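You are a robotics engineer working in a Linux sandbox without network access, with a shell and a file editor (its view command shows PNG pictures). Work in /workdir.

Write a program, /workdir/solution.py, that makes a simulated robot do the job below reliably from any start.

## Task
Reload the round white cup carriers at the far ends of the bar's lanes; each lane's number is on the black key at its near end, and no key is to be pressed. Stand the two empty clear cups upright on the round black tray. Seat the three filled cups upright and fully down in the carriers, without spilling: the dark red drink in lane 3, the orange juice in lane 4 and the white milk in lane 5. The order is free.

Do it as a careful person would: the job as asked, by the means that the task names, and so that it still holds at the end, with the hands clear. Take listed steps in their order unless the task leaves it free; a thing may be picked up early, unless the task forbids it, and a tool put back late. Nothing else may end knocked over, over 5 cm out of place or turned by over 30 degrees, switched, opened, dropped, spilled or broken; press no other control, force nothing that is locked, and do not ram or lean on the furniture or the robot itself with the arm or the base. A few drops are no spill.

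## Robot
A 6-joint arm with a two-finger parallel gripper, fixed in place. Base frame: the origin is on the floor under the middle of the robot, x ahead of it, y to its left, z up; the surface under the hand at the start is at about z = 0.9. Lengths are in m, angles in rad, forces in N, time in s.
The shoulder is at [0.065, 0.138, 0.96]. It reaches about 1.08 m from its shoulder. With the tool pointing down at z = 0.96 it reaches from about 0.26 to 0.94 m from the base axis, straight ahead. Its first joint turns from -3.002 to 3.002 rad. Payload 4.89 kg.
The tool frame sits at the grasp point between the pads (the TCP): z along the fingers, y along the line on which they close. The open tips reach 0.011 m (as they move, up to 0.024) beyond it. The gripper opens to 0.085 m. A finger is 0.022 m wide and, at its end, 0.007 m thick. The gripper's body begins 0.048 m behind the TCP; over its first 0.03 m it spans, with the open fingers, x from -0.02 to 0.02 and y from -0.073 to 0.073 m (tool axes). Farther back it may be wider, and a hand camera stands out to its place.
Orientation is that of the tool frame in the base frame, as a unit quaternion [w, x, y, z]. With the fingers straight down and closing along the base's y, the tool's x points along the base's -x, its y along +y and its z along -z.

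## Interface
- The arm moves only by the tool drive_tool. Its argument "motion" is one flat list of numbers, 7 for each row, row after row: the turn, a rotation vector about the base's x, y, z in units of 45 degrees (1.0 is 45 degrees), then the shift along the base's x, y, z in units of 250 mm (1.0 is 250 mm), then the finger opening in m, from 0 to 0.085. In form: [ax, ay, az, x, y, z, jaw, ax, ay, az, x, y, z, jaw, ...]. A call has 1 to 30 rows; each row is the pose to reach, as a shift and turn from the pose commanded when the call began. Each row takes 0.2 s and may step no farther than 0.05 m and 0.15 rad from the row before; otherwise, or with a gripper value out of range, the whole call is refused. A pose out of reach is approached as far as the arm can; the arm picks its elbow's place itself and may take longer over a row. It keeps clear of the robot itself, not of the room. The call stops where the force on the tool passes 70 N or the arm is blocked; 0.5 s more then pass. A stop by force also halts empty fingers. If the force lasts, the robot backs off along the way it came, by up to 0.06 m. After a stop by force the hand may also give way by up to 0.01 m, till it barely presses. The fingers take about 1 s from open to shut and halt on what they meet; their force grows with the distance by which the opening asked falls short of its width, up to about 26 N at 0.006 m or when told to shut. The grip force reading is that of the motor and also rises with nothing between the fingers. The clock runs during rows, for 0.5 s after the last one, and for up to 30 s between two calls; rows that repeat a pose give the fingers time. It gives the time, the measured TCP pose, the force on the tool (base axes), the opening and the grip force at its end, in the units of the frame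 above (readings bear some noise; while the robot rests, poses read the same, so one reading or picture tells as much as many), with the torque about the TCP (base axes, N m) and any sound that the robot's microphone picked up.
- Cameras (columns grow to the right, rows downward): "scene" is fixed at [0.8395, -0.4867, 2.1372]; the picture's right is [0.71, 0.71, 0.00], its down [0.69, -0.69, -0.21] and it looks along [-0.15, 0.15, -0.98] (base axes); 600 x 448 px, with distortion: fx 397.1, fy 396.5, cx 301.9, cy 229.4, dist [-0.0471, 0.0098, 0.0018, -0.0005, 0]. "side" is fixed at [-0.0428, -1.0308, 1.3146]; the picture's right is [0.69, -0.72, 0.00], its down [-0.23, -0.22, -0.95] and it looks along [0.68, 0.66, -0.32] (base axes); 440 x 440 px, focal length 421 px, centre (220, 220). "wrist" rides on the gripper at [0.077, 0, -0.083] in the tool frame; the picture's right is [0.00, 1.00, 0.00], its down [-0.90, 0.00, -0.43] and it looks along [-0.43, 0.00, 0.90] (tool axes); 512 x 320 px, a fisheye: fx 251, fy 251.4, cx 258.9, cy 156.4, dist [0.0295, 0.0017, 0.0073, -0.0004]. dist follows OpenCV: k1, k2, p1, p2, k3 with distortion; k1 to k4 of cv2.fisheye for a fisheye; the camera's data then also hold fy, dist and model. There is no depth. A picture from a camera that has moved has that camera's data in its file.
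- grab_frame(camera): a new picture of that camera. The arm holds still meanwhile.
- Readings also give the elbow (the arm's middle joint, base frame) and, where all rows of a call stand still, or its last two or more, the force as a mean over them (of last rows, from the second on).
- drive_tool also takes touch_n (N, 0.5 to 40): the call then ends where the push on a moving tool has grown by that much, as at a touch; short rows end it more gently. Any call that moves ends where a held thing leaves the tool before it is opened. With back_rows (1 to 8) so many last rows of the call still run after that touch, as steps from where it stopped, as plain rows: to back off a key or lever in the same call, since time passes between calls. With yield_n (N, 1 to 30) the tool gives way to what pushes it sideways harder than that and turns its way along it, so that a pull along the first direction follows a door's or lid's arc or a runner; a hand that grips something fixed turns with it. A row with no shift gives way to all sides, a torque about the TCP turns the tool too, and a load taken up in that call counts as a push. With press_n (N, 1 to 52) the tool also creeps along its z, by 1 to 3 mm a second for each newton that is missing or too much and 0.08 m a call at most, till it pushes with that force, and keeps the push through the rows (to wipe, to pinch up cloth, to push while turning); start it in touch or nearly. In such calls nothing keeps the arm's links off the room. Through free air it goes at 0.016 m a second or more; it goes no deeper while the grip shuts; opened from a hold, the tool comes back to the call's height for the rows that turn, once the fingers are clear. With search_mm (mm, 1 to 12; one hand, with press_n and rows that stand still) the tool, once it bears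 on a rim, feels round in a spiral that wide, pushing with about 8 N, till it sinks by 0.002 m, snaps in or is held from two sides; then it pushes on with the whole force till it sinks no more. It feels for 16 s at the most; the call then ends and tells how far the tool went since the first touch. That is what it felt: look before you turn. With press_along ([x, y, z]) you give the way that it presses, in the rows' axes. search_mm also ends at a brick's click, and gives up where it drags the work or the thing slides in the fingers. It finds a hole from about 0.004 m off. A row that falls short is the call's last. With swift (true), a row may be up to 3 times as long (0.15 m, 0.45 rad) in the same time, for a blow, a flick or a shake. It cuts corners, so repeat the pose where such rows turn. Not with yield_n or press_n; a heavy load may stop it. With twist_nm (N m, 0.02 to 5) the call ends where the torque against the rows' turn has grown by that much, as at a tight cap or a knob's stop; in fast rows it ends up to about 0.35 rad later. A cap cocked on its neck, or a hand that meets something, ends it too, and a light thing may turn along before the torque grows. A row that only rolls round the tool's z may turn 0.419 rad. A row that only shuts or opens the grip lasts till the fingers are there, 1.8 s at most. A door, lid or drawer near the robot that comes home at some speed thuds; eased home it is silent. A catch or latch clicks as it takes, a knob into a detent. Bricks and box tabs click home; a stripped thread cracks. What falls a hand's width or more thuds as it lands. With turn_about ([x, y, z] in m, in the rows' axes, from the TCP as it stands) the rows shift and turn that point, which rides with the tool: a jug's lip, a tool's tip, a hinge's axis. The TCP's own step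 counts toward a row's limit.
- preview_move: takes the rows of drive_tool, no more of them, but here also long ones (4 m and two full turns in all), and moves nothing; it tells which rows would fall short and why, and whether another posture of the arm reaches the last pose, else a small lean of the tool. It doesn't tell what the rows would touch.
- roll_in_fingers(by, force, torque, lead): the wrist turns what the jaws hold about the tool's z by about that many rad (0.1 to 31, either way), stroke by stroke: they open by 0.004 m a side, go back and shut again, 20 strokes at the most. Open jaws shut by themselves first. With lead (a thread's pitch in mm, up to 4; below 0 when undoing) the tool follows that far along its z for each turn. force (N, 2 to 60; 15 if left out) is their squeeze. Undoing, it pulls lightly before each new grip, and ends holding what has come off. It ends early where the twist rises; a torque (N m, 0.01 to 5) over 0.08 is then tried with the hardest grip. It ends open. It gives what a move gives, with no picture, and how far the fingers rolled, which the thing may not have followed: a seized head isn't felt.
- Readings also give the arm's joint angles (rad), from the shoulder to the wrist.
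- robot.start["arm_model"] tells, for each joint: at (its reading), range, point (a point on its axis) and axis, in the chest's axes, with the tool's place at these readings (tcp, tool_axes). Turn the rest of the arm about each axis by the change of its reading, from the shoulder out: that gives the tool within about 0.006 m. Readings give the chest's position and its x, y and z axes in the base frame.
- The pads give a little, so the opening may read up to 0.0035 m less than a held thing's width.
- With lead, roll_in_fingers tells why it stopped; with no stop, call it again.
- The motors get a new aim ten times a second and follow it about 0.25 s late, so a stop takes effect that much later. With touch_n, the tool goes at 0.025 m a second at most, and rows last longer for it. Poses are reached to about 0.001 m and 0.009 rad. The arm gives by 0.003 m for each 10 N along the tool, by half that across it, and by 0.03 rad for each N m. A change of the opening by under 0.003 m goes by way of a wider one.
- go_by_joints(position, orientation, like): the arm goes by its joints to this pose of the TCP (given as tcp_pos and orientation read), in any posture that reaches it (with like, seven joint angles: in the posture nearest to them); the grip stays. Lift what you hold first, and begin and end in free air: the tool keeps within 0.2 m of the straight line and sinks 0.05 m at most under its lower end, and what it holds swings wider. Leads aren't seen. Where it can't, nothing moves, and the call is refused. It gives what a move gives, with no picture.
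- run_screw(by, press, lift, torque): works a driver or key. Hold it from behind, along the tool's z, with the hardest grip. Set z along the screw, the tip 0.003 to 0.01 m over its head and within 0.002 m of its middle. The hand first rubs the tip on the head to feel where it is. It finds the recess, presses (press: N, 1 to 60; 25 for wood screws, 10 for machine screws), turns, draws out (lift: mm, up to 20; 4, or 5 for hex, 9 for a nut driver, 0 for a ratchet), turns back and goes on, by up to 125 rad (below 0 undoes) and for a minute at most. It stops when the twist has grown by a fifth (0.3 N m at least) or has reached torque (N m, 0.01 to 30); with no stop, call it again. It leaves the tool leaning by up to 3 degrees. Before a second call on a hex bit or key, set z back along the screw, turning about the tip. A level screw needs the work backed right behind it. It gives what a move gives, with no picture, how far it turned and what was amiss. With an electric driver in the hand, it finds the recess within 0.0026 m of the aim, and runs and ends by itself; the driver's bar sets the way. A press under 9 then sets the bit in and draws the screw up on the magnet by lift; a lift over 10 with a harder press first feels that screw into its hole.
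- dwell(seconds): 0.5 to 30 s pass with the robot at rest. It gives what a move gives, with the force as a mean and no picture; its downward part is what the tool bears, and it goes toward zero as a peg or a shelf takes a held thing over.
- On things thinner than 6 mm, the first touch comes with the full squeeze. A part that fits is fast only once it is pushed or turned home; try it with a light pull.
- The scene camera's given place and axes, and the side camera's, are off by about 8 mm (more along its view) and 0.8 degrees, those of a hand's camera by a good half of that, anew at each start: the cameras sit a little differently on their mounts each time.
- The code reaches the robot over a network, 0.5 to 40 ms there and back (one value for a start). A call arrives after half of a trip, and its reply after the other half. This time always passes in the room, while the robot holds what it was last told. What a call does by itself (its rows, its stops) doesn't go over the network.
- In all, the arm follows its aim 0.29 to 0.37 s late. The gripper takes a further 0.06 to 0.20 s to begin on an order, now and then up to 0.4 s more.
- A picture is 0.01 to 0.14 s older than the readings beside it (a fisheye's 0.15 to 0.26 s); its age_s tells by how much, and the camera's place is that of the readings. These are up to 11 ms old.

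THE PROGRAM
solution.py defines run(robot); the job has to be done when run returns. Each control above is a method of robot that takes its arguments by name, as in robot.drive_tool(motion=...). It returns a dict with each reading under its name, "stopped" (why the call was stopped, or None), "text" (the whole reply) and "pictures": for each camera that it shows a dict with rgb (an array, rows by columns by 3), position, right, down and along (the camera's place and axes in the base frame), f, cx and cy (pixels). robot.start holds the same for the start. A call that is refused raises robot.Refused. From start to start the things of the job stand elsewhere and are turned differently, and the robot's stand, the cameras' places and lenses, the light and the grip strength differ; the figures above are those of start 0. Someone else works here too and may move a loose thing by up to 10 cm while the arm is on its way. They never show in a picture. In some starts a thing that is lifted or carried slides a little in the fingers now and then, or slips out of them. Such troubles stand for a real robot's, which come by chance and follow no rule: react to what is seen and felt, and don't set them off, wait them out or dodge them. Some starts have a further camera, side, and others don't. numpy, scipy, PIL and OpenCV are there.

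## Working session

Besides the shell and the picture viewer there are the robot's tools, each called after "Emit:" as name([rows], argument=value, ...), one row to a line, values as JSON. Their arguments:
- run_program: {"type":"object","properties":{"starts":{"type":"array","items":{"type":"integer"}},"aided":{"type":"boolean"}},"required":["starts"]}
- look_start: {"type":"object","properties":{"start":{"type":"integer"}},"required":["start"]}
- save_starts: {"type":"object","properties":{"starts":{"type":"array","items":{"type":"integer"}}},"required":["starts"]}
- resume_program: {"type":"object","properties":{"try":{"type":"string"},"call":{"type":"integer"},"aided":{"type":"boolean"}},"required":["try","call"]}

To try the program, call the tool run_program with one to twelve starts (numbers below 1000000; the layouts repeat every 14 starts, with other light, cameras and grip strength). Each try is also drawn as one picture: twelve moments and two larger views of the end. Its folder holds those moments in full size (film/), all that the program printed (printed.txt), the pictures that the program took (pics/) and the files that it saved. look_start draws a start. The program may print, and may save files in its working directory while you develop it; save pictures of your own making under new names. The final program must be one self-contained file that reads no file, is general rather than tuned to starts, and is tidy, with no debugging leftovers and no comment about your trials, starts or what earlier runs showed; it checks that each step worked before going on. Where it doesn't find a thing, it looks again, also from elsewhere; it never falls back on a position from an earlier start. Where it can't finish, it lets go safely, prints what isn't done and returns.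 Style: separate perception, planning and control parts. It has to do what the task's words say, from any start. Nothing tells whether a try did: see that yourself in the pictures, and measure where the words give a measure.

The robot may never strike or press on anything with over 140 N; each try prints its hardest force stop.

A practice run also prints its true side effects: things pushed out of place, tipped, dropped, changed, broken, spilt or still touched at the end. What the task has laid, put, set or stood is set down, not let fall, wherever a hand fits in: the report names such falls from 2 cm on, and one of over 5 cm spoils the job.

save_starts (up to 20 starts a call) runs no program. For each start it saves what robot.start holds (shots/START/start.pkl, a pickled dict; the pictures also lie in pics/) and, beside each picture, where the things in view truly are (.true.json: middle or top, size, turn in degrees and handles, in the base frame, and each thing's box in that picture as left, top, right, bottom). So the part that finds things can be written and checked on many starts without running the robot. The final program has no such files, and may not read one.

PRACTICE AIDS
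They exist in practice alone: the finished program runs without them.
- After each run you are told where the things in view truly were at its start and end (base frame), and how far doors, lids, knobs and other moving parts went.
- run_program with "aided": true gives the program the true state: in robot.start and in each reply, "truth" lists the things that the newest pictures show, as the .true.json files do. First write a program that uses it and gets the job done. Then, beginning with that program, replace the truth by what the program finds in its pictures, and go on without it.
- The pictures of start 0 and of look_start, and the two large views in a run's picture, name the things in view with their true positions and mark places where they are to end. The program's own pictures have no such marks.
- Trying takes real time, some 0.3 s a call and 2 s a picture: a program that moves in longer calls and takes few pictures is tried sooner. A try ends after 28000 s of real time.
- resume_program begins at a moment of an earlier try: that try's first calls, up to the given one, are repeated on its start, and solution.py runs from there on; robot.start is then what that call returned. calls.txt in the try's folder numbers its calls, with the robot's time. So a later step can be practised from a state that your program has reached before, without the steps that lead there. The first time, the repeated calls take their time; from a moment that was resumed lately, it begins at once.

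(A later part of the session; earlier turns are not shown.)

```bash
cd /workdir; cat src/e_plan.py src/f_hand.py
```

```text
# ------------------------------------------------------------------ planning

GRIP_HEIGHT = 0.058  # of the TCP over a held cup's foot
CARRY_Z = COUNTER_Z + 0.165  # a held cup's foot clears the rims of standing cups
FAR_LOOK, NEAR_LOOK = 0.15, 0.07  # how far the tool stands back from a grasp to look
AMPLE, TIGHT, SCANT = 0.015, 0.008, 0.002  # clearances
GRIP_TILTS = rad([42, 44, 40, 46, 38, 48, 50, 52, 54, 56])
SIDES = rad([12, 6, 20, 0, 30, -10, 40, -20, 50, 60, 70])  # of the tool's azimuth from the bearing

# Ways to take a lying cup: the tool's azimuth from the cup's mouth, its tilt and its lean.
# From the mouth's side the cup can be stood up; taken otherwise it can only be turned round.
LEANS = (0, 12, -12, 24, -24)
RIGHTING_WAYS = rad([(0, tilt, lean) for tilt in (-34, -40, -27, -20) for lean in LEANS])
TURNING_WAYS = rad([(turn, tilt, lean) for tilt in (0, 12, -12, 24, -24, 38, -38) for lean in LEANS for turn in (0, 180)])

# Balls round the open gripper and the camera: tool x, y, z and radius.
HAND_BALLS = np.array(
    [[0, 0, z, 0.042] for z in (-0.11, -0.15, -0.2, -0.26)]
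    + [[0, y, -0.066, 0.022] for y in (-0.052, -0.026, 0, 0.026, 0.052)]
    + [[0, s * y, z, r] for s in (-1, 1) for y, z, r in ((0.056, -0.04, 0.017), (0.048, -0.018, 0.012), (0.046, 0.002, 0.011))]
    + [[0.077, 0, -0.095, 0.025], [0.045, 0, -0.11, 0.025]])


class Arm:
    """The arm's reach and body in closed form, from the lengths in the start's arm model."""

    def __init__(self, start):
        model, axes = start["arm_model"], np.array(start["chest axes"])
        joints = np.array(model["point"]) @ axes + start["chest position"]
        tcp = np.array(model["tcp"]) @ axes + start["chest position"]
        ways = np.array(model["axis"]) @ axes
        self.root = joints[0]
        self.upper = np.linalg.norm(np.cross(joints[3] - joints[1], ways[1]))
        self.fore = np.linalg.norm(np.cross(joints[4] - joints[3], ways[1]))
        self.hand = (tcp - joints[5]) @ ways[6]
        self.link = abs((tcp - joints[5]) @ ways[5])
        self.offset = (tcp - self.hand * ways[6] - self.root) @ ways[1]
        self.roll_limit = model["range"][6][1] - 0.04

    def bearing(self, point):
        return np.arctan2(point[1] - self.root[1], point[0] - self.root[0])

    def swing(self, pose):
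        """The first joint's angle."""
        wrist = pose.p - self.hand * pose.axes[:, 2]
        return self.bearing(wrist) - np.arcsin(min(self.offset / gap(wrist, self.root), 1))

    def unwound(self, pose):
        """The pose with its azimuth in the one turn that the last joint covers."""
        swing = self.swing(pose)
        return replace(pose, azimuth=swing + (pose.azimuth - swing) % (2 * np.pi))

    def body(self, pose, spare):
        """Balls (x, y, z, radius) round arm and hand, or None where the pose is not within
        reach with so much to spare."""
        x, _, z = pose.axes.T
        wrist, across = pose.p - self.hand * z, heading(self.swing(pose) + np.pi / 2)
        outward = np.cross(z, across)
        knuckle = wrist - self.link * unit(outward)
        line = knuckle - self.offset * across - self.root
        span = np.linalg.norm(line)
        if (not 0.25 < span < self.upper + self.fore - spare or gap(wrist, self.root) < 0.29
                or np.linalg.norm(outward) < 0.25 or np.arccos(np.clip(-x @ unit(outward), -1, 1)) > self.roll_limit):
            return None
        along = (span ** 2 + self.upper ** 2 - self.fore ** 2) / (2 * span)
        elbow = self.root + along * unit(line) + np.sqrt(self.upper ** 2 - along ** 2) * np.cross(unit(line), across)
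        shoulder = self.root + self.offset * across
        limbs = [(0.6 * shoulder + 0.4 * (elbow + self.offset * across), elbow + self.offset * across, 0.055),
                 (elbow + self.offset * across, elbow, 0.06), (elbow, self.root + line, 0.045),
                 (self.root + line, knuckle, 0.045), (knuckle - 0.022 * unit(outward), wrist, 0.045)]
        balls = [np.c_[np.linspace(a, b, 7), np.full(7, radius)] for a, b, radius in limbs]
        return np.vstack([*balls, np.c_[pose.p + HAND_BALLS[:, :3] @ pose.axes.T, HAND_BALLS[:, 3]]])

    def raised(self, pose, z):
        """The pose at that height at least, drawn in toward the base till it is in easy reach."""
        pose = replace(pose, p=at_height(pose.p, max(pose.p[2], z)))
        drawn = (pose.shifted(-step * heading(self.bearing(pose.p))) for step in np.arange(0, 0.3, 0.01))
        return next((p for p in drawn if self.body(p, 0.012) is not None), pose)


@dataclass
class World:
    """What is known of the bar and the things on it."""
    forward: np.ndarray = None  # along the lanes, away from the robot
    edge: np.ndarray = None  # a point of the counter's near edge
    seats: dict = field(default_factory=dict)  # by lane number
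    tray: np.ndarray = None
    cups: dict = field(default_factory=dict)  # by name

    def on_tray(self, cup):
        return gap(cup.foot, self.tray) < TRAY_RIM.radius - 0.035

    def grounded(self, cup):
        """The cup as it would stand: in the carrier, on the tray or on the counter."""
        if cup.lean > rad(3):
            return cup
        seat = next((seat for seat in self.seats.values() if gap(cup.foot, seat) < 0.005), None)
        ground = TRAY_Z if self.on_tray(cup) else COUNTER_Z
        return replace(cup, foot=at_height(cup.foot, ground) if seat is None else seat, axis=UP)

    def in_place(self, cup):
        if cup.drink:
            return gap(cup.point(CUP_RIM.height), self.seats[LANE_OF[cup.drink]]) < 0.006 and cup.lean < rad(6)
        return self.on_tray(cup) and cup.lean < rad(10)

    def posts(self, without=None):
        """Upright posts (x, y, top, radius) that stand for the cups and the tray's rim."""
        posts = [[*cup.point(height)[:2], COUNTER_Z + 0.086, 0.041] for name, cup in self.cups.items()
                 if name != without for height in (0.02, 0.075)]
        if self.tray is not None:
            posts += [[*p[:2], COUNTER_Z + 0.024, 0.005] for p in self.tray + 0.171 * spokes(UP, 72)]
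        return np.reshape(posts, (-1, 4))


def grasp_pose(cup, azimuth, tilt):
    """The pose in which the pads pinch an upright cup just under its step."""
    return Pose(cup.point(GRIP_HEIGHT) - 0.003 * heading(azimuth), azimuth, tilt)


class Planner:
    """Chooses tool poses that are in reach and keep the arm clear of what the world holds."""

    def __init__(self, arm, world):
        self.arm, self.world = arm, world

    def room(self, poses, posts, spare=0.012):
        """The least clearance in these poses; -1 where one lacks the spare reach or would
        swing the shoulder into the counter."""
        least = 1.0
        for pose in poses:
            balls = self.arm.body(pose, spare)
            shoulder_end = self.arm.root + 0.208 * heading(self.arm.swing(pose) + np.pi / 2)
            if balls is None or self.world.edge is not None and (shoulder_end - self.world.edge) @ self.world.forward > 0:
                return -1.0
            beside = (gap(balls[:, None], posts) - posts[:, 3]).clip(0)
            above = (balls[:, None, 2] - posts[:, 2]).clip(0)
            least = min(least, (balls[:, 2] - balls[:, 3]).min() - TRAY_Z,
                        (np.hypot(beside, above) - balls[:, 3:]).min(initial=1.0))
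        return least

    @staticmethod
    def choose(options, enough=AMPLE):
        """From (room, option) pairs in order of liking, the first with enough room, else the roomiest."""
        best = (-1.0, None)
        for room, option in options:
            if room >= enough:
                return enough, option
            if room > best[0] + 0.001:
                best = (room, option)
        return best

    def azimuths(self, point):
        return self.arm.bearing(point) + SIDES

    def look(self, point, back):
        """A pose from which to look at a cup's place on the counter."""
        cup, posts = Cup(at_height(point, COUNTER_Z)), self.world.posts()
        poses = (grasp_pose(cup, azimuth, tilt).backed(back + more) for more in (0, 0.05, 0.1, 0.2)
                 for tilt in rad([42, 50, 30, 56, 15, 0]) for azimuth in self.azimuths(point))
        return self.choose((self.room([pose], posts), pose) for pose in poses)[1]

    def key_look(self, key):
        """A pose from which to read a key, which then shows between the fingers."""
        bearing, posts = self.arm.bearing(key), self.world.posts()
        poses = (Pose(at_height(key + out * heading(bearing), COUNTER_Z + 0.11), bearing + side, tilt)
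                 for out in (0, 0.04, 0.08) for tilt in rad([0, 20, 40]) for side in SIDES)
        return self.choose((self.room([pose], posts), pose) for pose in poses)[1]

    def grasp(self, name, foot, tilt):
        """The room and the pose for the hand at this tilt round the named cup, standing there."""
        posts = self.world.posts(name)
        poses = (grasp_pose(Cup(foot), azimuth, tilt) for azimuth in self.azimuths(foot))
        return self.choose((self.room([pose, pose.backed(0.035), pose.shifted(0.03 * UP)], posts), pose) for pose in poses)

    def transfer(self, name, goal):
        """The room and the grasp for taking the named cup to a goal, which takes the same tilt."""
        def option(tilt):
            room, pose = self.grasp(name, self.world.cups[name].foot, tilt)
            return min(room, self.grasp(name, goal, tilt)[0]), pose

        return self.choose(option(tilt) for tilt in GRIP_TILTS)

    def placing(self, name, held, pose, goal):
        """The room and the tool pose that stand the cup, as it is held in this pose, on the
        goal: upright, or as nearly so as the arm's reach allows."""
        posts = self.world.posts(name)
        x, y, z = held.axis @ pose.axes

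        def option(azimuth, tilt):
            turned = Pose(pose.p, azimuth, tilt, -np.arcsin(y))
            down = turned.shifted(goal - held.carried(pose, turned).foot)
            return self.room([down, down.backed(0.035), down.shifted(0.02 * UP)], posts, 0.005), down

        for error in rad([0, 2, -2, 4, -4, 6, -6, 9, -9]):
            room, down = self.choose(option(azimuth, np.arctan2(x, -z) + error) for azimuth in self.azimuths(goal))
            if room > SCANT:
                return room, down
        return -1.0, None

    def lying_grasp(self, name, cup, ways):
        """The room and the pose for taking the named cup, lying thus, in one of these ways."""
        posts, mouthward = self.world.posts(name), np.arctan2(cup.axis[1], cup.axis[0])
        poses = (Pose(cup.point(GRIP_HEIGHT - 0.003), mouthward + turn, tilt, lean).backed(0.004) for turn, tilt, lean in ways)
        return self.choose(((self.room([pose, pose.backed(0.035), pose.backed(NEAR_LOOK), pose.shifted(0.03 * UP)], posts), pose)
                            for pose in poses), TIGHT)

    def laying(self, name, held, pose):
        """The room and the tool pose that lay the cup, as it is held in this pose, on the
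        tray so that it can then be stood up."""
        posts = self.world.posts(name)

        def option(spot, side):
            turn = self.arm.bearing(spot) + np.pi + side - np.arctan2(held.axis[1], held.axis[0])
            turned = replace(pose, azimuth=pose.azimuth + turn, lean=0.0)
            down = turned.shifted(spot + LYING_RADIUS * UP - held.carried(pose, turned).point(LYING_MIDDLE))
            room = self.room([down, down.backed(NEAR_LOOK), down.shifted(0.03 * UP)], posts)
            if room > SCANT:
                room = min(room, self.lying_grasp(name, held.carried(pose, down), RIGHTING_WAYS[:6])[0])
            return room, down

        spots = sorted(self.tray_spots(name), key=lambda spot: gap(spot, self.world.tray))
        return self.choose((option(spot, side) for side in rad([0, 30, -30, 60, -60, 90, -90]) for spot in spots), TIGHT)

    def fallen_grasp(self, name):
        """The room and the grasp for the named lying cup, and whether that grasp stands it up."""
        cup = self.world.cups[name]
        room, pose = self.lying_grasp(name, cup, RIGHTING_WAYS)
        if room > SCANT and any(self.placing(name, cup, pose, spot)[0] > SCANT for spot in self.tray_spots(name)):
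            return room, pose, True
        for way in TURNING_WAYS:
            room, pose = self.lying_grasp(name, cup, [way])
            if room > SCANT and self.laying(name, cup, pose)[0] > SCANT:
                return room, pose, False
        return -1.0, None, False

    def tray_spots(self, name):
        """Free places on the tray for the named cup. Those come first that let two cups
        stand side by side, a little on the robot's side of the middle."""
        tray, others = self.world.tray, [cup for key, cup in self.world.cups.items() if key != name]
        outward = heading(self.arm.bearing(tray))
        spots = [p for radius in (0.075, 0.1, 0.035) for p in tray + radius * spokes(UP, 16)]

        def apart(spot):
            return min([gap(spot, cup.point(height)) for cup in others for height in (0, 0.08)] + [0.135])

        def liking(spot):
            along, across = (spot - tray) @ outward, (spot - tray) @ np.cross(UP, outward)
            return 3 * apart(spot) - abs(along + 0.028) - abs(abs(across) - 0.07)

        return sorted((spot for spot in spots if apart(spot) > 0.1), key=liking, reverse=True)

    def goal(self, name):
        """Where the named cup's foot is to stand, or None while that place is taken."""
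        cups = self.world.cups
        if not cups[name].drink:
            return self.choose((self.grasp(name, spot, GRIP_TILTS[0])[0], spot) for spot in self.tray_spots(name))[1]
        seat = self.world.seats.get(LANE_OF[cups[name].drink])
        if seat is not None and all(gap(cup.point(LYING_MIDDLE), seat) > 0.085 for key, cup in cups.items() if key != name):
            return seat
        return None

    def next_cup(self, names):
        """The cup to move next, or None: its goal is free and the arm has room. Fallen cups
        go first, then those bound farthest, since they need the flattest grip."""
        def room(name):
            if self.world.cups[name].lying:
                return AMPLE if self.fallen_grasp(name)[0] > SCANT else -1.0
            return self.transfer(name, goals[name])[0]

        goals = {name: goal for name in names for goal in [self.goal(name)] if goal is not None}
        order = sorted(goals, key=lambda name: (self.world.cups[name].lying, gap(goals[name], self.arm.root)), reverse=True)
        best, name = self.choose((room(name), name) for name in order)
        return name if best > SCANT else None


# ------------------------------------------------------------------ control

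OPEN = 0.085
GRIP_STEP = 0.0032  # smaller changes of the opening go by way of a wider one
GRIP_FIRM, GRIP_WEAK, GRIP_NONE = 7.0, 4.5, 1.0  # N; the cups crack at about 20


class Trouble(Exception):
    """A step did not work out."""


class Dropped(Trouble):
    """The cup has left the fingers."""


class Hand:
    """Moves the tool and the fingers and takes the wrist camera's pictures."""

    def __init__(self, robot, arm):
        self.robot, self.arm = robot, arm
        self.reading = robot.start
        self.opening, self.holding = OPEN, False
        self.mount = np.zeros(4)

    @property
    def pose(self):
        return self.arm.unwound(Pose.from_reading(self.reading))

    @property
    def squeeze(self):
        return self.reading["grip_force"]

    def look(self):
        return View(self.robot.grab_frame(camera="wrist")["pictures"]["wrist"], self.pose, self.mount)

    def drive(self, poses, touch=None):
        """One call through these poses. Tells whether it ended early, at a touch of so many
        newtons or as a cup that is not yet held shifted between the fingers."""
        start = self.pose
        rows = [[*Rotation.from_matrix(pose.axes @ start.axes.T).as_rotvec() / rad(45),
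                 *(pose.p - start.p) / 0.25, self.opening] for pose in poses + poses[-1:] * 2]
        options = {"touch_n": touch} if touch else {}
        self.reading = self.robot.drive_tool(motion=np.ravel(rows).tolist(), **options)
        stopped = self.reading["stopped"] or ""
        if self.holding and ("left the tool" in stopped or self.squeeze < GRIP_NONE):
            self.holding = False
            raise Dropped("a cup slipped out of the fingers")
        if stopped and "as much as was asked" not in stopped and "left the tool" not in stopped:
            raise Trouble(f"a move ended early: {stopped}")
        return bool(stopped)

    def move(self, goal, step=0.015, curved=False, touch=None):
        """Goes to the goal with a soft start and end, straight or round the base. Tells
        whether it ended at a touch."""
        start, goal, root = self.pose, self.arm.unwound(goal), self.arm.root
        ends = np.array([[*pose.p, pose.azimuth, pose.tilt, pose.lean, self.arm.bearing(pose.p), gap(pose.p, root)]
                         for pose in (start, goal)])

        def between(part):
            x, y, z, azimuth, tilt, lean, bearing, radius = ends[0] + part * (ends[1] - ends[0])
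            return Pose(at_height(root + radius * heading(bearing) if curved else (x, y), z), azimuth, tilt, lean)

        pace = max(np.linalg.norm(between(part + 0.1).p - between(part).p) for part in np.arange(10) / 10) * 10
        rows = max(pace / step, np.abs(ends[1] - ends[0])[3:6].sum() / 0.11, 1)
        legs = int(np.ceil(rows / (18 if self.holding else 25)))
        speeds = np.convolve(np.ones(int(np.ceil(rows / legs))), np.ones(3))
        for leg in range(legs):
            if self.drive([between((leg + part) / legs) for part in np.cumsum(speeds) / speeds.sum()], touch) and touch:
                return True
            if self.holding and self.squeeze < GRIP_WEAK:
                self.grip()
        if not touch and np.linalg.norm(self.pose.p - goal.p) > 0.015:
            raise Trouble("the arm fell short of a pose")
        return False

    def travel(self, goal):
        """Goes to the goal over the tops of the cups. Wide turns of the tool are made
        pointing down, where every azimuth is in reach."""
        start, goal = self.pose, self.arm.unwound(goal)
        if start.p[2] < CARRY_Z - 0.01:
            self.move(self.arm.raised(start, CARRY_Z), 0.02)
        sides = [pose.azimuth - self.arm.bearing(pose.p) for pose in (start, goal)]
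        if abs(sides[0] - sides[1]) > rad(100) or start.tilt * goal.tilt < -0.05:
            for pose in (start, goal):
                bearing, radius = self.arm.bearing(pose.p), np.clip(gap(pose.p, self.arm.root), 0.45, 0.75)
                middle = at_height(self.arm.root + radius * heading(bearing), max(CARRY_Z + 0.03, pose.p[2]))
                self.move(Pose(middle, pose.azimuth, 0.0), 0.04, curved=True)
        above = self.arm.raised(goal, CARRY_Z)
        self.move(above, 0.04, curved=True)
        if np.linalg.norm(above.p - goal.p) > 0.001:
            self.move(goal, 0.02)

    def set_opening(self, opening):
        self.opening = opening
        if self.drive([self.pose]):
            self.drive([self.pose])

    def grip(self):
        """Shuts step by step till the cup is held firmly but far from cracking."""
        self.opening = min(self.opening, 0.0766)
        while self.squeeze < GRIP_FIRM and self.opening > 0.06:
            self.set_opening(self.opening - GRIP_STEP)
        self.holding = self.squeeze >= GRIP_NONE
        if not self.holding:
            raise Dropped("the fingers shut on nothing")

    def release(self):
        self.holding = False
        self.set_opening(OPEN)

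    def lower(self, depth):
        """Lowers the held cup by that much at most. Tells whether it touched down."""
        return self.move(self.pose.shifted(-depth * UP), 0.002 if depth < 0.03 else 0.004, touch=2.5)
```

```bash
cd /workdir; cat src/g_job.py; cat dev/tail.py dev/build.sh dev/lib.py
```

```text
# ------------------------------------------------------------------ the job

# Tours of high views: the TCP's distance from the base, bearing in degrees, height over the
# counter and the tool's tilt in degrees. Each further tour is made only if things are missing.
TOURS = [
    [(0.42, 40, 0.3, 20), (0.72, 30, 0.27, 42), (0.72, 8, 0.27, 42), (0.72, -17, 0.27, 42),
     (0.72, -42, 0.27, 42), (0.42, -38, 0.3, 20), (0.42, 0, 0.3, 20)],
    [(0.4, 20, 0.22, 10), (0.55, 55, 0.22, 15), (0.82, 38, 0.2, 42), (0.85, 20, 0.2, 42), (0.85, -4, 0.2, 42),
     (0.85, -28, 0.2, 42), (0.78, -47, 0.25, 42), (0.58, -28, 0.25, 25), (0.4, -20, 0.22, 10)],
]
EMPTIES = ("first empty cup", "second empty cup")
ALL_CUPS = (*EMPTIES, *LANE_OF)


class Job:
    def __init__(self, robot):
        self.arm, self.world = Arm(robot.start), World()
        self.hand, self.plan = Hand(robot, self.arm), Planner(self.arm, self.world)
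        self.done = set()
        self.held = None  # the cup's name, the cup as last seen in the fingers and the pose then

    # -- finding things

    def view_of(self, point, back=FAR_LOOK):
        pose = self.plan.look(point, back)
        if pose is None:
            raise Trouble("a place can't be looked at")
        self.hand.travel(pose)
        return self.hand.look()

    def tour(self, stops):
        """Pictures from these high poses; they also tell how the camera sits on its mount."""
        views = []
        for radius, bearing, height, tilt in stops:
            place = at_height(self.arm.root + radius * heading(rad(bearing)), COUNTER_Z + height)
            self.hand.travel(Pose(place, rad(bearing), rad(tilt)))
            views.append(self.hand.look())
        self.hand.mount = find_mount([view.picture for view in views], views[-1].pose, self.hand.reading["gripper_width"])
        return [View(view.picture, view.pose, self.hand.mount) for view in views]

    def survey(self):
        """Finds the tray, the carriers and the cups, as far as they are not known."""
        world, views, ahead = self.world, [], self.arm.root + [0.55, 0, 0]
        for stops in TOURS:
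            if world.tray is not None and len(world.seats) == len(LANE_OF) and len(world.cups) == len(ALL_CUPS):
                return
            views += self.tour(stops)
            if world.tray is None:
                world.tray = find_tray(views, ahead, 1.0)
            looked = list(world.seats.values())
            if len(world.seats) < len(LANE_OF):
                for lane, key in self.read_keys(key_row(views, ahead, 0.8)).items():
                    if lane in LANE_OF.values() and lane not in world.seats:
                        self.find_carrier(lane, carrier_spots(views, key, world.forward))
            for spot in cup_spots(views, ahead, 0.95):
                known = [cup.foot for cup in world.cups.values()] + list(world.seats.values())
                on_counter = world.edge is None or (spot - world.edge) @ world.forward > 0.02
                if len(world.cups) < len(ALL_CUPS) and on_counter and all(gap(spot, p) > 0.07 for p in known):
                    self.note_cups(self.view_of(spot), spot, 0.1)
            for seat in looked:
                if len(world.cups) < len(ALL_CUPS):
                    self.note_cups(self.view_of(seat, NEAR_LOOK - 0.02), seat, 0.03)
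        if world.tray is None:
            raise Trouble("the tray was not found")

    def read_keys(self, row):
        """Lane number to key. Also finds the lanes' direction and the counter's edge."""
        if len(row) < 2:
            return {}
        across = np.linalg.svd(row - np.mean(row, 0))[2][0]
        forward = np.cross(across, UP) * np.sign(np.cross(across, UP) @ (row[0] - self.arm.root))
        readings = []
        for key in sorted(row, key=lambda key: gap(key, self.arm.root)):
            pose = self.plan.key_look(key)
            if pose is None or set(LANE_OF.values()) <= set(number_keys(readings, forward)):
                continue
            self.hand.travel(pose)
            view = self.hand.look()
            scores = digit_scores(view, key, forward)
            if max(scores.values()) > 0.72:
                readings.append((key, scores))
                if self.world.edge is None:
                    self.world.forward, self.world.edge = forward, counter_edge(view, key, forward)
        return number_keys(readings, forward)

    def find_carrier(self, lane, spots):
        for spot in spots:
            view = self.view_of(spot, NEAR_LOOK)
            seat, score = fit_carrier(view, spot, 0.02)
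            if score > 0.25:
                self.world.seats[lane] = seat
                self.note_cups(view, seat, 0.03)
                return

    def note_cups(self, view, around, reach):
        """Adds the cups that this view shows round a place and that are not yet known."""
        cups = self.world.cups
        for cup in upright_cups(view, around, reach, self.world.seats.values()):
            name = cup.drink or next((name for name in EMPTIES if name not in cups), None)
            if name and name not in cups and all(gap(cup.foot, other.foot) > 0.06 for other in cups.values()):
                cups[name] = cup

    def spot_again(self, name, view, reach, expected=True):
        """Updates the named cup, and others that have moved, from a view. Tells whether the
        cup shows there upright."""
        world, seen = self.world, False
        cups, last = world.cups, world.grounded(world.cups[name])
        for cup in upright_cups(view, last.foot, reach, world.seats.values(), [last] * expected):
            alike = [key for key in cups if cups[key].drink == cup.drink]
            key = min(alike, key=lambda key: gap(cups[key].foot, cup.foot), default=None)
            if key and (key == name or 0.015 < gap(cups[key].foot, cup.foot) < reach) and not (seen and key == name):
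                cups[key] = world.grounded(replace(cups[key], foot=cup.foot, axis=cup.axis))
                seen |= key == name
        return seen

    def search(self, name):
        """Looks for a cup that is not where it was, first there and then round about. One
        that is not found is forgotten, so that a new survey looks for it."""
        last = self.world.cups[name]
        outward = heading(self.arm.bearing(last.foot))
        aside = np.cross(UP, outward)
        for shift in (0 * UP, -0.1 * outward, 0.12 * aside, -0.12 * aside, 0.12 * outward, 0.26 * aside, -0.26 * aside):
            pose = self.plan.look(last.foot + shift, FAR_LOOK + 0.03)
            if pose is None:
                continue
            self.hand.travel(pose)
            view = self.hand.look()
            lying = None if last.drink else lying_cup(view, at_height(last.foot + shift, TRAY_Z), 0.17, self.world.tray)
            if lying and all(gap(lying.foot, cup.foot) > 0.03 for key, cup in self.world.cups.items() if key != name):
                self.world.cups[name] = lying
                return
            if self.spot_again(name, view, 0.35, expected=False):
                return
        del self.world.cups[name]
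        raise Trouble("it was not found again")

    def check_tray(self, view):
        """Follows the tray, and what stands on it, if it has been moved. Tells whether it has."""
        world = self.world
        tray = find_tray([view], world.tray, 0.16)
        if tray is None or gap(tray, world.tray) < 0.015:
            return False
        for name, cup in world.cups.items():
            if world.on_tray(cup):
                world.cups[name] = replace(cup, foot=cup.foot + tray - world.tray)
        world.tray = tray
        return True

    def check_goal(self, name):
        """Looks at where the named cup is to go, with the hand still free."""
        world, drink = self.world, self.world.cups[name].drink
        if not drink:
            self.check_tray(self.view_of(world.tray, FAR_LOOK + 0.05))
            return
        lane = LANE_OF[drink]
        view = self.view_of(world.seats[lane], NEAR_LOOK)
        seat, score = fit_carrier(view, world.seats[lane], 0.015)
        if score < 0.25 or fit_cup([view], Cup(seat), 0.004, 0.003)[1] > CUP_FAINT:
            self.note_cups(view, seat, 0.03)
            raise Trouble(f"the carrier of lane {lane} is not seen to be free")
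        world.seats[lane] = seat

    # -- handling cups

    def close_in(self, name, grasp):
        """From the far look into the grasp, checking the cup twice on the way; then grips it.
        Tells whether the cup was where it should be."""
        hand, cup = self.hand, self.world.cups[name]
        turn = 0.15 if cup.lean > rad(3) else 0
        for back, reach, touch in ((NEAR_LOOK, 0.009, None), (0, 0.006, 4)):
            if hand.move(grasp.backed(back), touch=touch):
                break
            views = [hand.look()]
            seen, score = fit_lying(views, cup, 0.0045) if cup.lying else fit_cup(views, cup, reach, 0.004, turn, turn)
            if score < cup.least_score:
                break
            if back:
                seen = self.world.grounded(seen)
            grasp, cup = grasp.shifted(seen.point(GRIP_HEIGHT) - cup.point(GRIP_HEIGHT)), seen
            self.world.cups[name] = cup
        else:
            if np.linalg.norm(grasp.p - hand.pose.p) > 0.0015:
                hand.move(grasp)
            self.held = (name, cup, hand.pose)
            hand.grip()
            return True
        hand.move(grasp.backed(NEAR_LOOK + 0.02))
        return False

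    def pick_upright(self, name, goal):
        """Takes the named cup where it is now seen to stand. Tells whether it is held."""
        cups = self.world.cups
        for _ in range(3):
            room, grasp = self.plan.transfer(name, goal)
            if room < SCANT:
                raise Trouble("there is no room to take it")
            self.hand.travel(grasp.backed(FAR_LOOK))
            before = dict(cups)
            if not self.spot_again(name, self.hand.look(), 0.15):
                self.search(name)
                return False
            if all(gap(before[key].foot, cup.foot) < 0.015 for key, cup in cups.items()):
                return self.close_in(name, grasp_pose(cups[name], grasp.azimuth, grasp.tilt))
        return False

    def right_cup(self, name):
        """Stands the named fallen cup up on the tray, or else first lays it down more handily."""
        hand, cups = self.hand, self.world.cups
        room, grasp, righting = self.plan.fallen_grasp(name)
        if room < SCANT:
            raise Trouble("it lies out of reach")
        before, hover = cups[name], self.arm.raised(grasp.backed(NEAR_LOOK + 0.04), COUNTER_Z)
        hand.travel(hover)
        cups[name], score = fit_lying([hand.look()], before, 0.009)
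        shift = cups[name].point(GRIP_HEIGHT) - before.point(GRIP_HEIGHT)
        if score < CUP_CLEAR:
            self.search(name)
        elif np.linalg.norm(shift) < 0.01 and cups[name].axis @ before.axis > np.cos(0.1):
            if self.close_in(name, grasp.shifted(shift)):
                self.set_down() if righting else self.lay_down()

    def lay_down(self):
        """Lays the held cup on the tray so that it can be stood up from there."""
        hand, (name, cup, pose) = self.hand, self.held
        room, down = self.plan.laying(name, cup, pose)
        if room < SCANT:
            raise Trouble("there is no room to turn it round")
        hand.move(hand.pose.shifted(0.03 * UP), 0.01)
        hand.travel(down.shifted(0.03 * UP))
        hand.move(down.shifted(0.012 * UP))
        hand.lower(0.018)
        self.world.cups[name], self.held = cup.carried(pose, hand.pose), None
        hand.release()
        hand.move(hand.pose.backed(NEAR_LOOK))
        self.search(name)

    def cup_in_hand(self):
        """Sees how the cup now sits in the fingers."""
        name, cup, pose = self.held
        view, cup = self.hand.look(), cup.carried(pose, self.hand.pose)
        for reach in (0.006, 0.016):
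            seen, score = fit_cup([view], cup, reach, reach + 0.002, 0.2, 0.04, self.hand.squeeze)
            if score > CUP_CLEAR:
                cup = seen
                break
        self.held = (name, cup, view.pose)
        return view

    def placing(self, goal=None):
        """The goal, if none is given the held cup's best one, and the pose that stands it there."""
        name, cup, pose = self.held
        goals = [goal] if goal is not None else self.plan.tray_spots(name)
        room, best = self.plan.choose((room, (goal, down)) for goal in goals
                                      for room, down in [self.plan.placing(name, cup, pose, goal)])
        if room < SCANT:
            raise Trouble("there is no room to set it down")
        return best

    def set_down(self, goal=None):
        """Carries the held cup to the goal or else the tray, lowers it till it touches and lets go."""
        hand = self.hand
        hand.move(hand.pose.shifted(0.02 * UP), 0.01)
        spot, down = self.placing(goal)
        if gap(down.p, hand.pose.p) > 0.03 or abs(down.tilt - hand.pose.tilt) > 0.25:
            hand.travel(self.arm.raised(down, CARRY_Z))
            view = self.cup_in_hand()
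            if goal is None and self.check_tray(view):
                spot, down = self.placing()
                hand.travel(self.arm.raised(down, CARRY_Z))
            down = self.placing(spot)[1]
        for height in (0.035, 0.016):
            hand.move(self.arm.raised(down, down.p[2] + height))
            self.cup_in_hand()
            down = self.placing(spot)[1]
        hand.move(down.shifted(0.012 * UP))
        if not hand.lower(0.024):
            self.cup_in_hand()
            if self.held[1].foot[2] > spot[2] + 0.004 and not hand.lower(0.02):
                raise Trouble("it met nothing to stand on")
        self.let_go()

    def let_go(self):
        """Opens, backs off and notes from three views how the cup stands."""
        hand, (name, cup, pose) = self.hand, self.held
        cup = cup.carried(pose, hand.pose)
        cup = self.world.cups[name] = replace(cup, foot=cup.point(GRIP_HEIGHT) - GRIP_HEIGHT * UP, axis=UP)
        hand.release()
        self.held, views = None, [hand.look()]
        for back in (NEAR_LOOK, FAR_LOOK - NEAR_LOOK):
            hand.move(hand.pose.backed(back))
            views.insert(0, hand.look())
        seen, score = fit_cup(views, cup, 0.012, 0.008, 0.2, 0.12)
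        if score > CUP_CLEAR:
            self.world.cups[name] = seen
            if self.world.in_place(seen):
                self.done.add(name)

    def put_back(self):
        """Frees the hand after a mishap; a held cup goes back to where it was taken from."""
        hand = self.hand
        if hand.holding:
            cup = self.world.cups[self.held[0]]
            with suppress(Trouble):
                self.lay_down() if cup.lying else self.set_down(cup.foot)
        with suppress(Trouble):
            if hand.holding:
                hand.lower(hand.pose.p[2] - COUNTER_Z - 0.03)
        with suppress(Trouble):
            hand.release()
            if hand.pose.p[2] < CARRY_Z - 0.04:
                hand.move(hand.pose.backed(NEAR_LOOK))

    def shift_cup(self, name):
        """One try at bringing the named cup to its place."""
        cup = self.world.cups[name]
        try:
            if cup.lying:
                self.right_cup(name)
                return
            if gap(cup.foot, self.plan.goal(name)) > 0.03:
                self.check_goal(name)
            goal = self.plan.goal(name)
            if goal is not None and self.pick_upright(name, goal):
                self.set_down(goal if cup.drink else None)
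        except Dropped as trouble:
            print(f"{name}: {trouble}")
            self.world.cups[name] = replace(cup, foot=at_height(self.hand.pose.p, COUNTER_Z), axis=UP)
            self.put_back()
            self.search(name)

    def make_room(self):
        """Has cups on the tray that crowd a fallen one stood elsewhere."""
        cups = self.world.cups
        for fallen in [cup for cup in cups.values() if cup.lying]:
            self.done -= {name for name in EMPTIES if name in cups and gap(cups[name].foot, fallen.point(GRIP_HEIGHT)) < 0.14}

    def review(self):
        """Looks once more at every placed cup; one that is no longer there is to be done again."""
        for name in sorted(self.done, key=lambda name: self.arm.bearing(self.world.cups[name].foot), reverse=True):
            cup = self.world.cups[name]
            view = self.view_of(cup.foot)
            if not cup.drink:
                self.check_tray(view)
            seen = self.spot_again(name, view, 0.15)
            if not seen or gap(cup.foot, self.world.cups[name].foot) > 0.015:
                self.done.remove(name)

    def work(self):
        tries = dict.fromkeys(ALL_CUPS, 0)
        for _ in range(3):
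            self.survey()
            while name := self.plan.next_cup([name for name in self.world.cups if name not in self.done and tries[name] < 10]):
                tries[name] += 1
                try:
                    self.shift_cup(name)
                except Trouble as trouble:
                    print(f"{name}: {trouble}")
                    tries[name] += 2
                    self.put_back()
            self.review()
            if len(self.done) == len(ALL_CUPS):
                return
            self.make_room()


def run(robot):
    job = Job(robot)
    try:
        job.work()
    except (Trouble, robot.Refused) as trouble:
        print(f"Stopped: {trouble}")
        job.put_back()
    left = [name for name in ALL_CUPS if name not in job.done]
    print("Not done: " + ", ".join(left) if left else "All cups are in place.")


import pickle as _pickle, traceback as _tb, time as _time
_run=run; _LOG=[]; _F=open('trace.txt','w'); _M=open('moves.txt','w'); _S={}
def _pos(t): return np.array(t.get('centre',t.get('top')))
def _say(*a): print(_S.get('t'),len(_LOG),*a,file=_F,flush=True)
def _tag():
    st=[f.name for f in _tb.extract_stack()]
    return '/'.join(n for n in st[st.index('work')+1:] if n not in('shift_cup','drive','drive_tool','grab_frame','look','_tag')) if 'work' in st else 'x'
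class _Rec:
    def __init__(s,r): s.r=r; s.start=r.start; s.Refused=r.Refused; s.last=r.start; _S['T']=r.start.get('truth'); s.n=0
    def drive_tool(s,**k):
        s.last=d=s.r.drive_tool(**k); _S['t']=d['time']; s.n+=1; p=Pose.from_reading(d)
        print(s.n,d['time'],_tag(),len(k['motion'])//7,d['tcp_pos'],np.degrees([p.azimuth,p.tilt,p.lean]).round(),'jaw',round(k['motion'][-1],4),d['gripper_width'],d['grip_force'],d['force'],(d['stopped'] or '')[:50],file=_M,flush=True)
        x=[l for l in d['text'].split('\n') if 'leant' in l or 'hear' in l or 'reach' in l or 'sound' in l]
        if (d['stopped'] and 'as was asked' not in d['stopped']) or x: _say('STOP call',s.n,(d['stopped'] or '')[:50],x,d['tcp_pos'],d['force'],d['grip_force'])
        return d
    def grab_frame(s,**k):
        d=s.r.grab_frame(**k); _S['T']=d.get('truth'); s.n+=1
        _LOG.append((_tag(),k['camera'],d,s.last)); return d
    def __getattr__(s,n): return getattr(s.r,n)
def _cup(c):
    T=[t for t in _S['T'] or [] if t['name'] in('plastic cup','cup of red drink')]; e=''
    if T:
        t=min(T,key=lambda t:gap(_pos(t),c.point(.041))); e=f" err {((c.point(.041)-_pos(t))*1e3).round(1)} true tilt {t['tilt']}"
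    return f"{c.drink} {c.foot.round(4)} lean {np.degrees(c.lean):.1f}"+e
def _wrap(name):
    f=globals()[name]
    def g(*a,**k):
        if name=='upright_cups': _S['sc']=[]
        r=f(*a,**k); who=_tb.extract_stack()[-2].name
        if name in('fit_cup','fit_lying'):
            if who in('upright_cups','lying_cup','<listcomp>'): _S.setdefault('sc',[]).append(round(float(r[1]),2))
            else: _say(who,_cup(r[0]),'s %.2f'%r[1],*(['F',a[6]] if len(a)>6 else []))
        elif name=='upright_cups': _say(who,_S['sc'][1::2],' | '.join(map(_cup,r))); _S['sc']=[]
        elif name=='lying_cup': _say('lying',_S.get('sc'),r and (_cup(r),round(float(np.degrees(np.arctan2(r.axis[1],r.axis[0])))))); _S['sc']=[]
        elif name=='digit_scores': _say('key',a[1].round(3),sorted([(round(float(v),2),d) for d,v in r.items()])[:-3:-1])
        elif name=='fit_carrier': _say(name,who,r[0],'%.2f'%r[1])
        else: _say(name,who,r)
        return r
    globals()[name]=g
for _n in('fit_cup','fit_lying','upright_cups','fit_carrier','find_tray','counter_edge','find_mount','digit_scores','lying_cup'): _wrap(_n)
def run(robot):
    np.set_printoptions(precision=4,suppress=True,linewidth=200); t0=_time.time(); c0=_time.process_time()
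    try: _run(_Rec(robot))
    finally:
        _say('END real %.0f cpu %.0f'%(_time.time()-t0,_time.process_time()-c0)); _pickle.dump((robot.start,_LOG),open('log.pkl','wb'))
#!/bin/bash
cd /workdir
if [ "$1" = final ]; then cat src/*.py > solution.py; else cat src/*.py dev/tail.py > solution.py; fi
python3 -m py_compile solution.py && wc -l solution.py
import sys,glob,pickle,numpy as np,cv2
np.set_printoptions(precision=3,suppress=True,linewidth=170)
exec(''.join(open(f).read() for f in sorted(glob.glob('/workdir/src/*.py'))).replace('from dataclasses import','import sys; from dataclasses import'))
def load(run): return pickle.load(open(f'/workdir/runs/{run}/log.pkl','rb'))
def pos(t): return np.array(t.get('centre',t.get('top')))
iscup=lambda n:n in('plastic cup','cup of red drink')
def near(T,p,f=iscup): return min([t for t in T if f(t['name'])],key=lambda t:gap(pos(t),p))
def views(run):
    st,log=load(run); L=[(t,d,r) for t,c,d,r in log if c=='wrist']
    S=[x for x in L if x[0] in('survey','mid','seatfar3','seatfar4') or x[0][0]=='s' and len(x[0])==2] or [('',st,st)]
    m=find_mount([d['pictures']['wrist'] for t,d,r in S],Pose.from_reading(S[-1][2]),S[-1][2]['gripper_width'])
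    return m,{t:(View(d['pictures']['wrist'],Pose.from_reading(r),m),d.get('truth'),r) for t,d,r in L}
FULL=['003_start3','003_start7','003_start9','005_start1','005_start4','005_start5','005_start8','005_start10','005_start11']
def overlay(v,cups,size=380,span=.062,rings=None,label=''):
    c=v.project(cups[0][0].point(.06)); h=span/v.pixel_size(cups[0][0].point(.083)); k=size/2/h
    A=np.array([[k,0,size/2-k*c[0]],[0,k,size/2-k*c[1]]]); im=cv2.warpAffine(v.picture['rgb'][:,:,::-1],A,(size,size),flags=cv2.INTER_CUBIC)
    for cup,col in cups:
        for r in rings or (CUP_RIM,CUP_STEP,drink_top(cup.level) if cup.level else CUP_BASE):
            for u in v.project(cup.point(r.height)+r.radius*spokes(cup.axis,16)): cv2.circle(im,tuple((A@np.r_[u,1]).round().astype(int)),1,col,-1)
    cv2.putText(im,label,(3,12),0,.42,(0,140,0),1); return im
def save(ims,cols,name='a'):
    ims=ims+[ims[0]*0]*(-len(ims)%cols); cv2.imwrite(f'/workdir/view/{name}.png',np.vstack([np.hstack(ims[i:i+cols]) for i in range(0,len(ims),cols)]))
def allviews(run):
    st,log=load(run); L=[(t,d,r) for t,c,d,r in log if c=='wrist']
    S=L[:7]; m=find_mount([d['pictures']['wrist'] for t,d,r in S],Pose.from_reading(S[-1][2]),S[-1][2]['gripper_width'])
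    return [(t,View(d['pictures']['wrist'],Pose.from_reading(r),m),d.get('truth'),r) for t,d,r in L]
```

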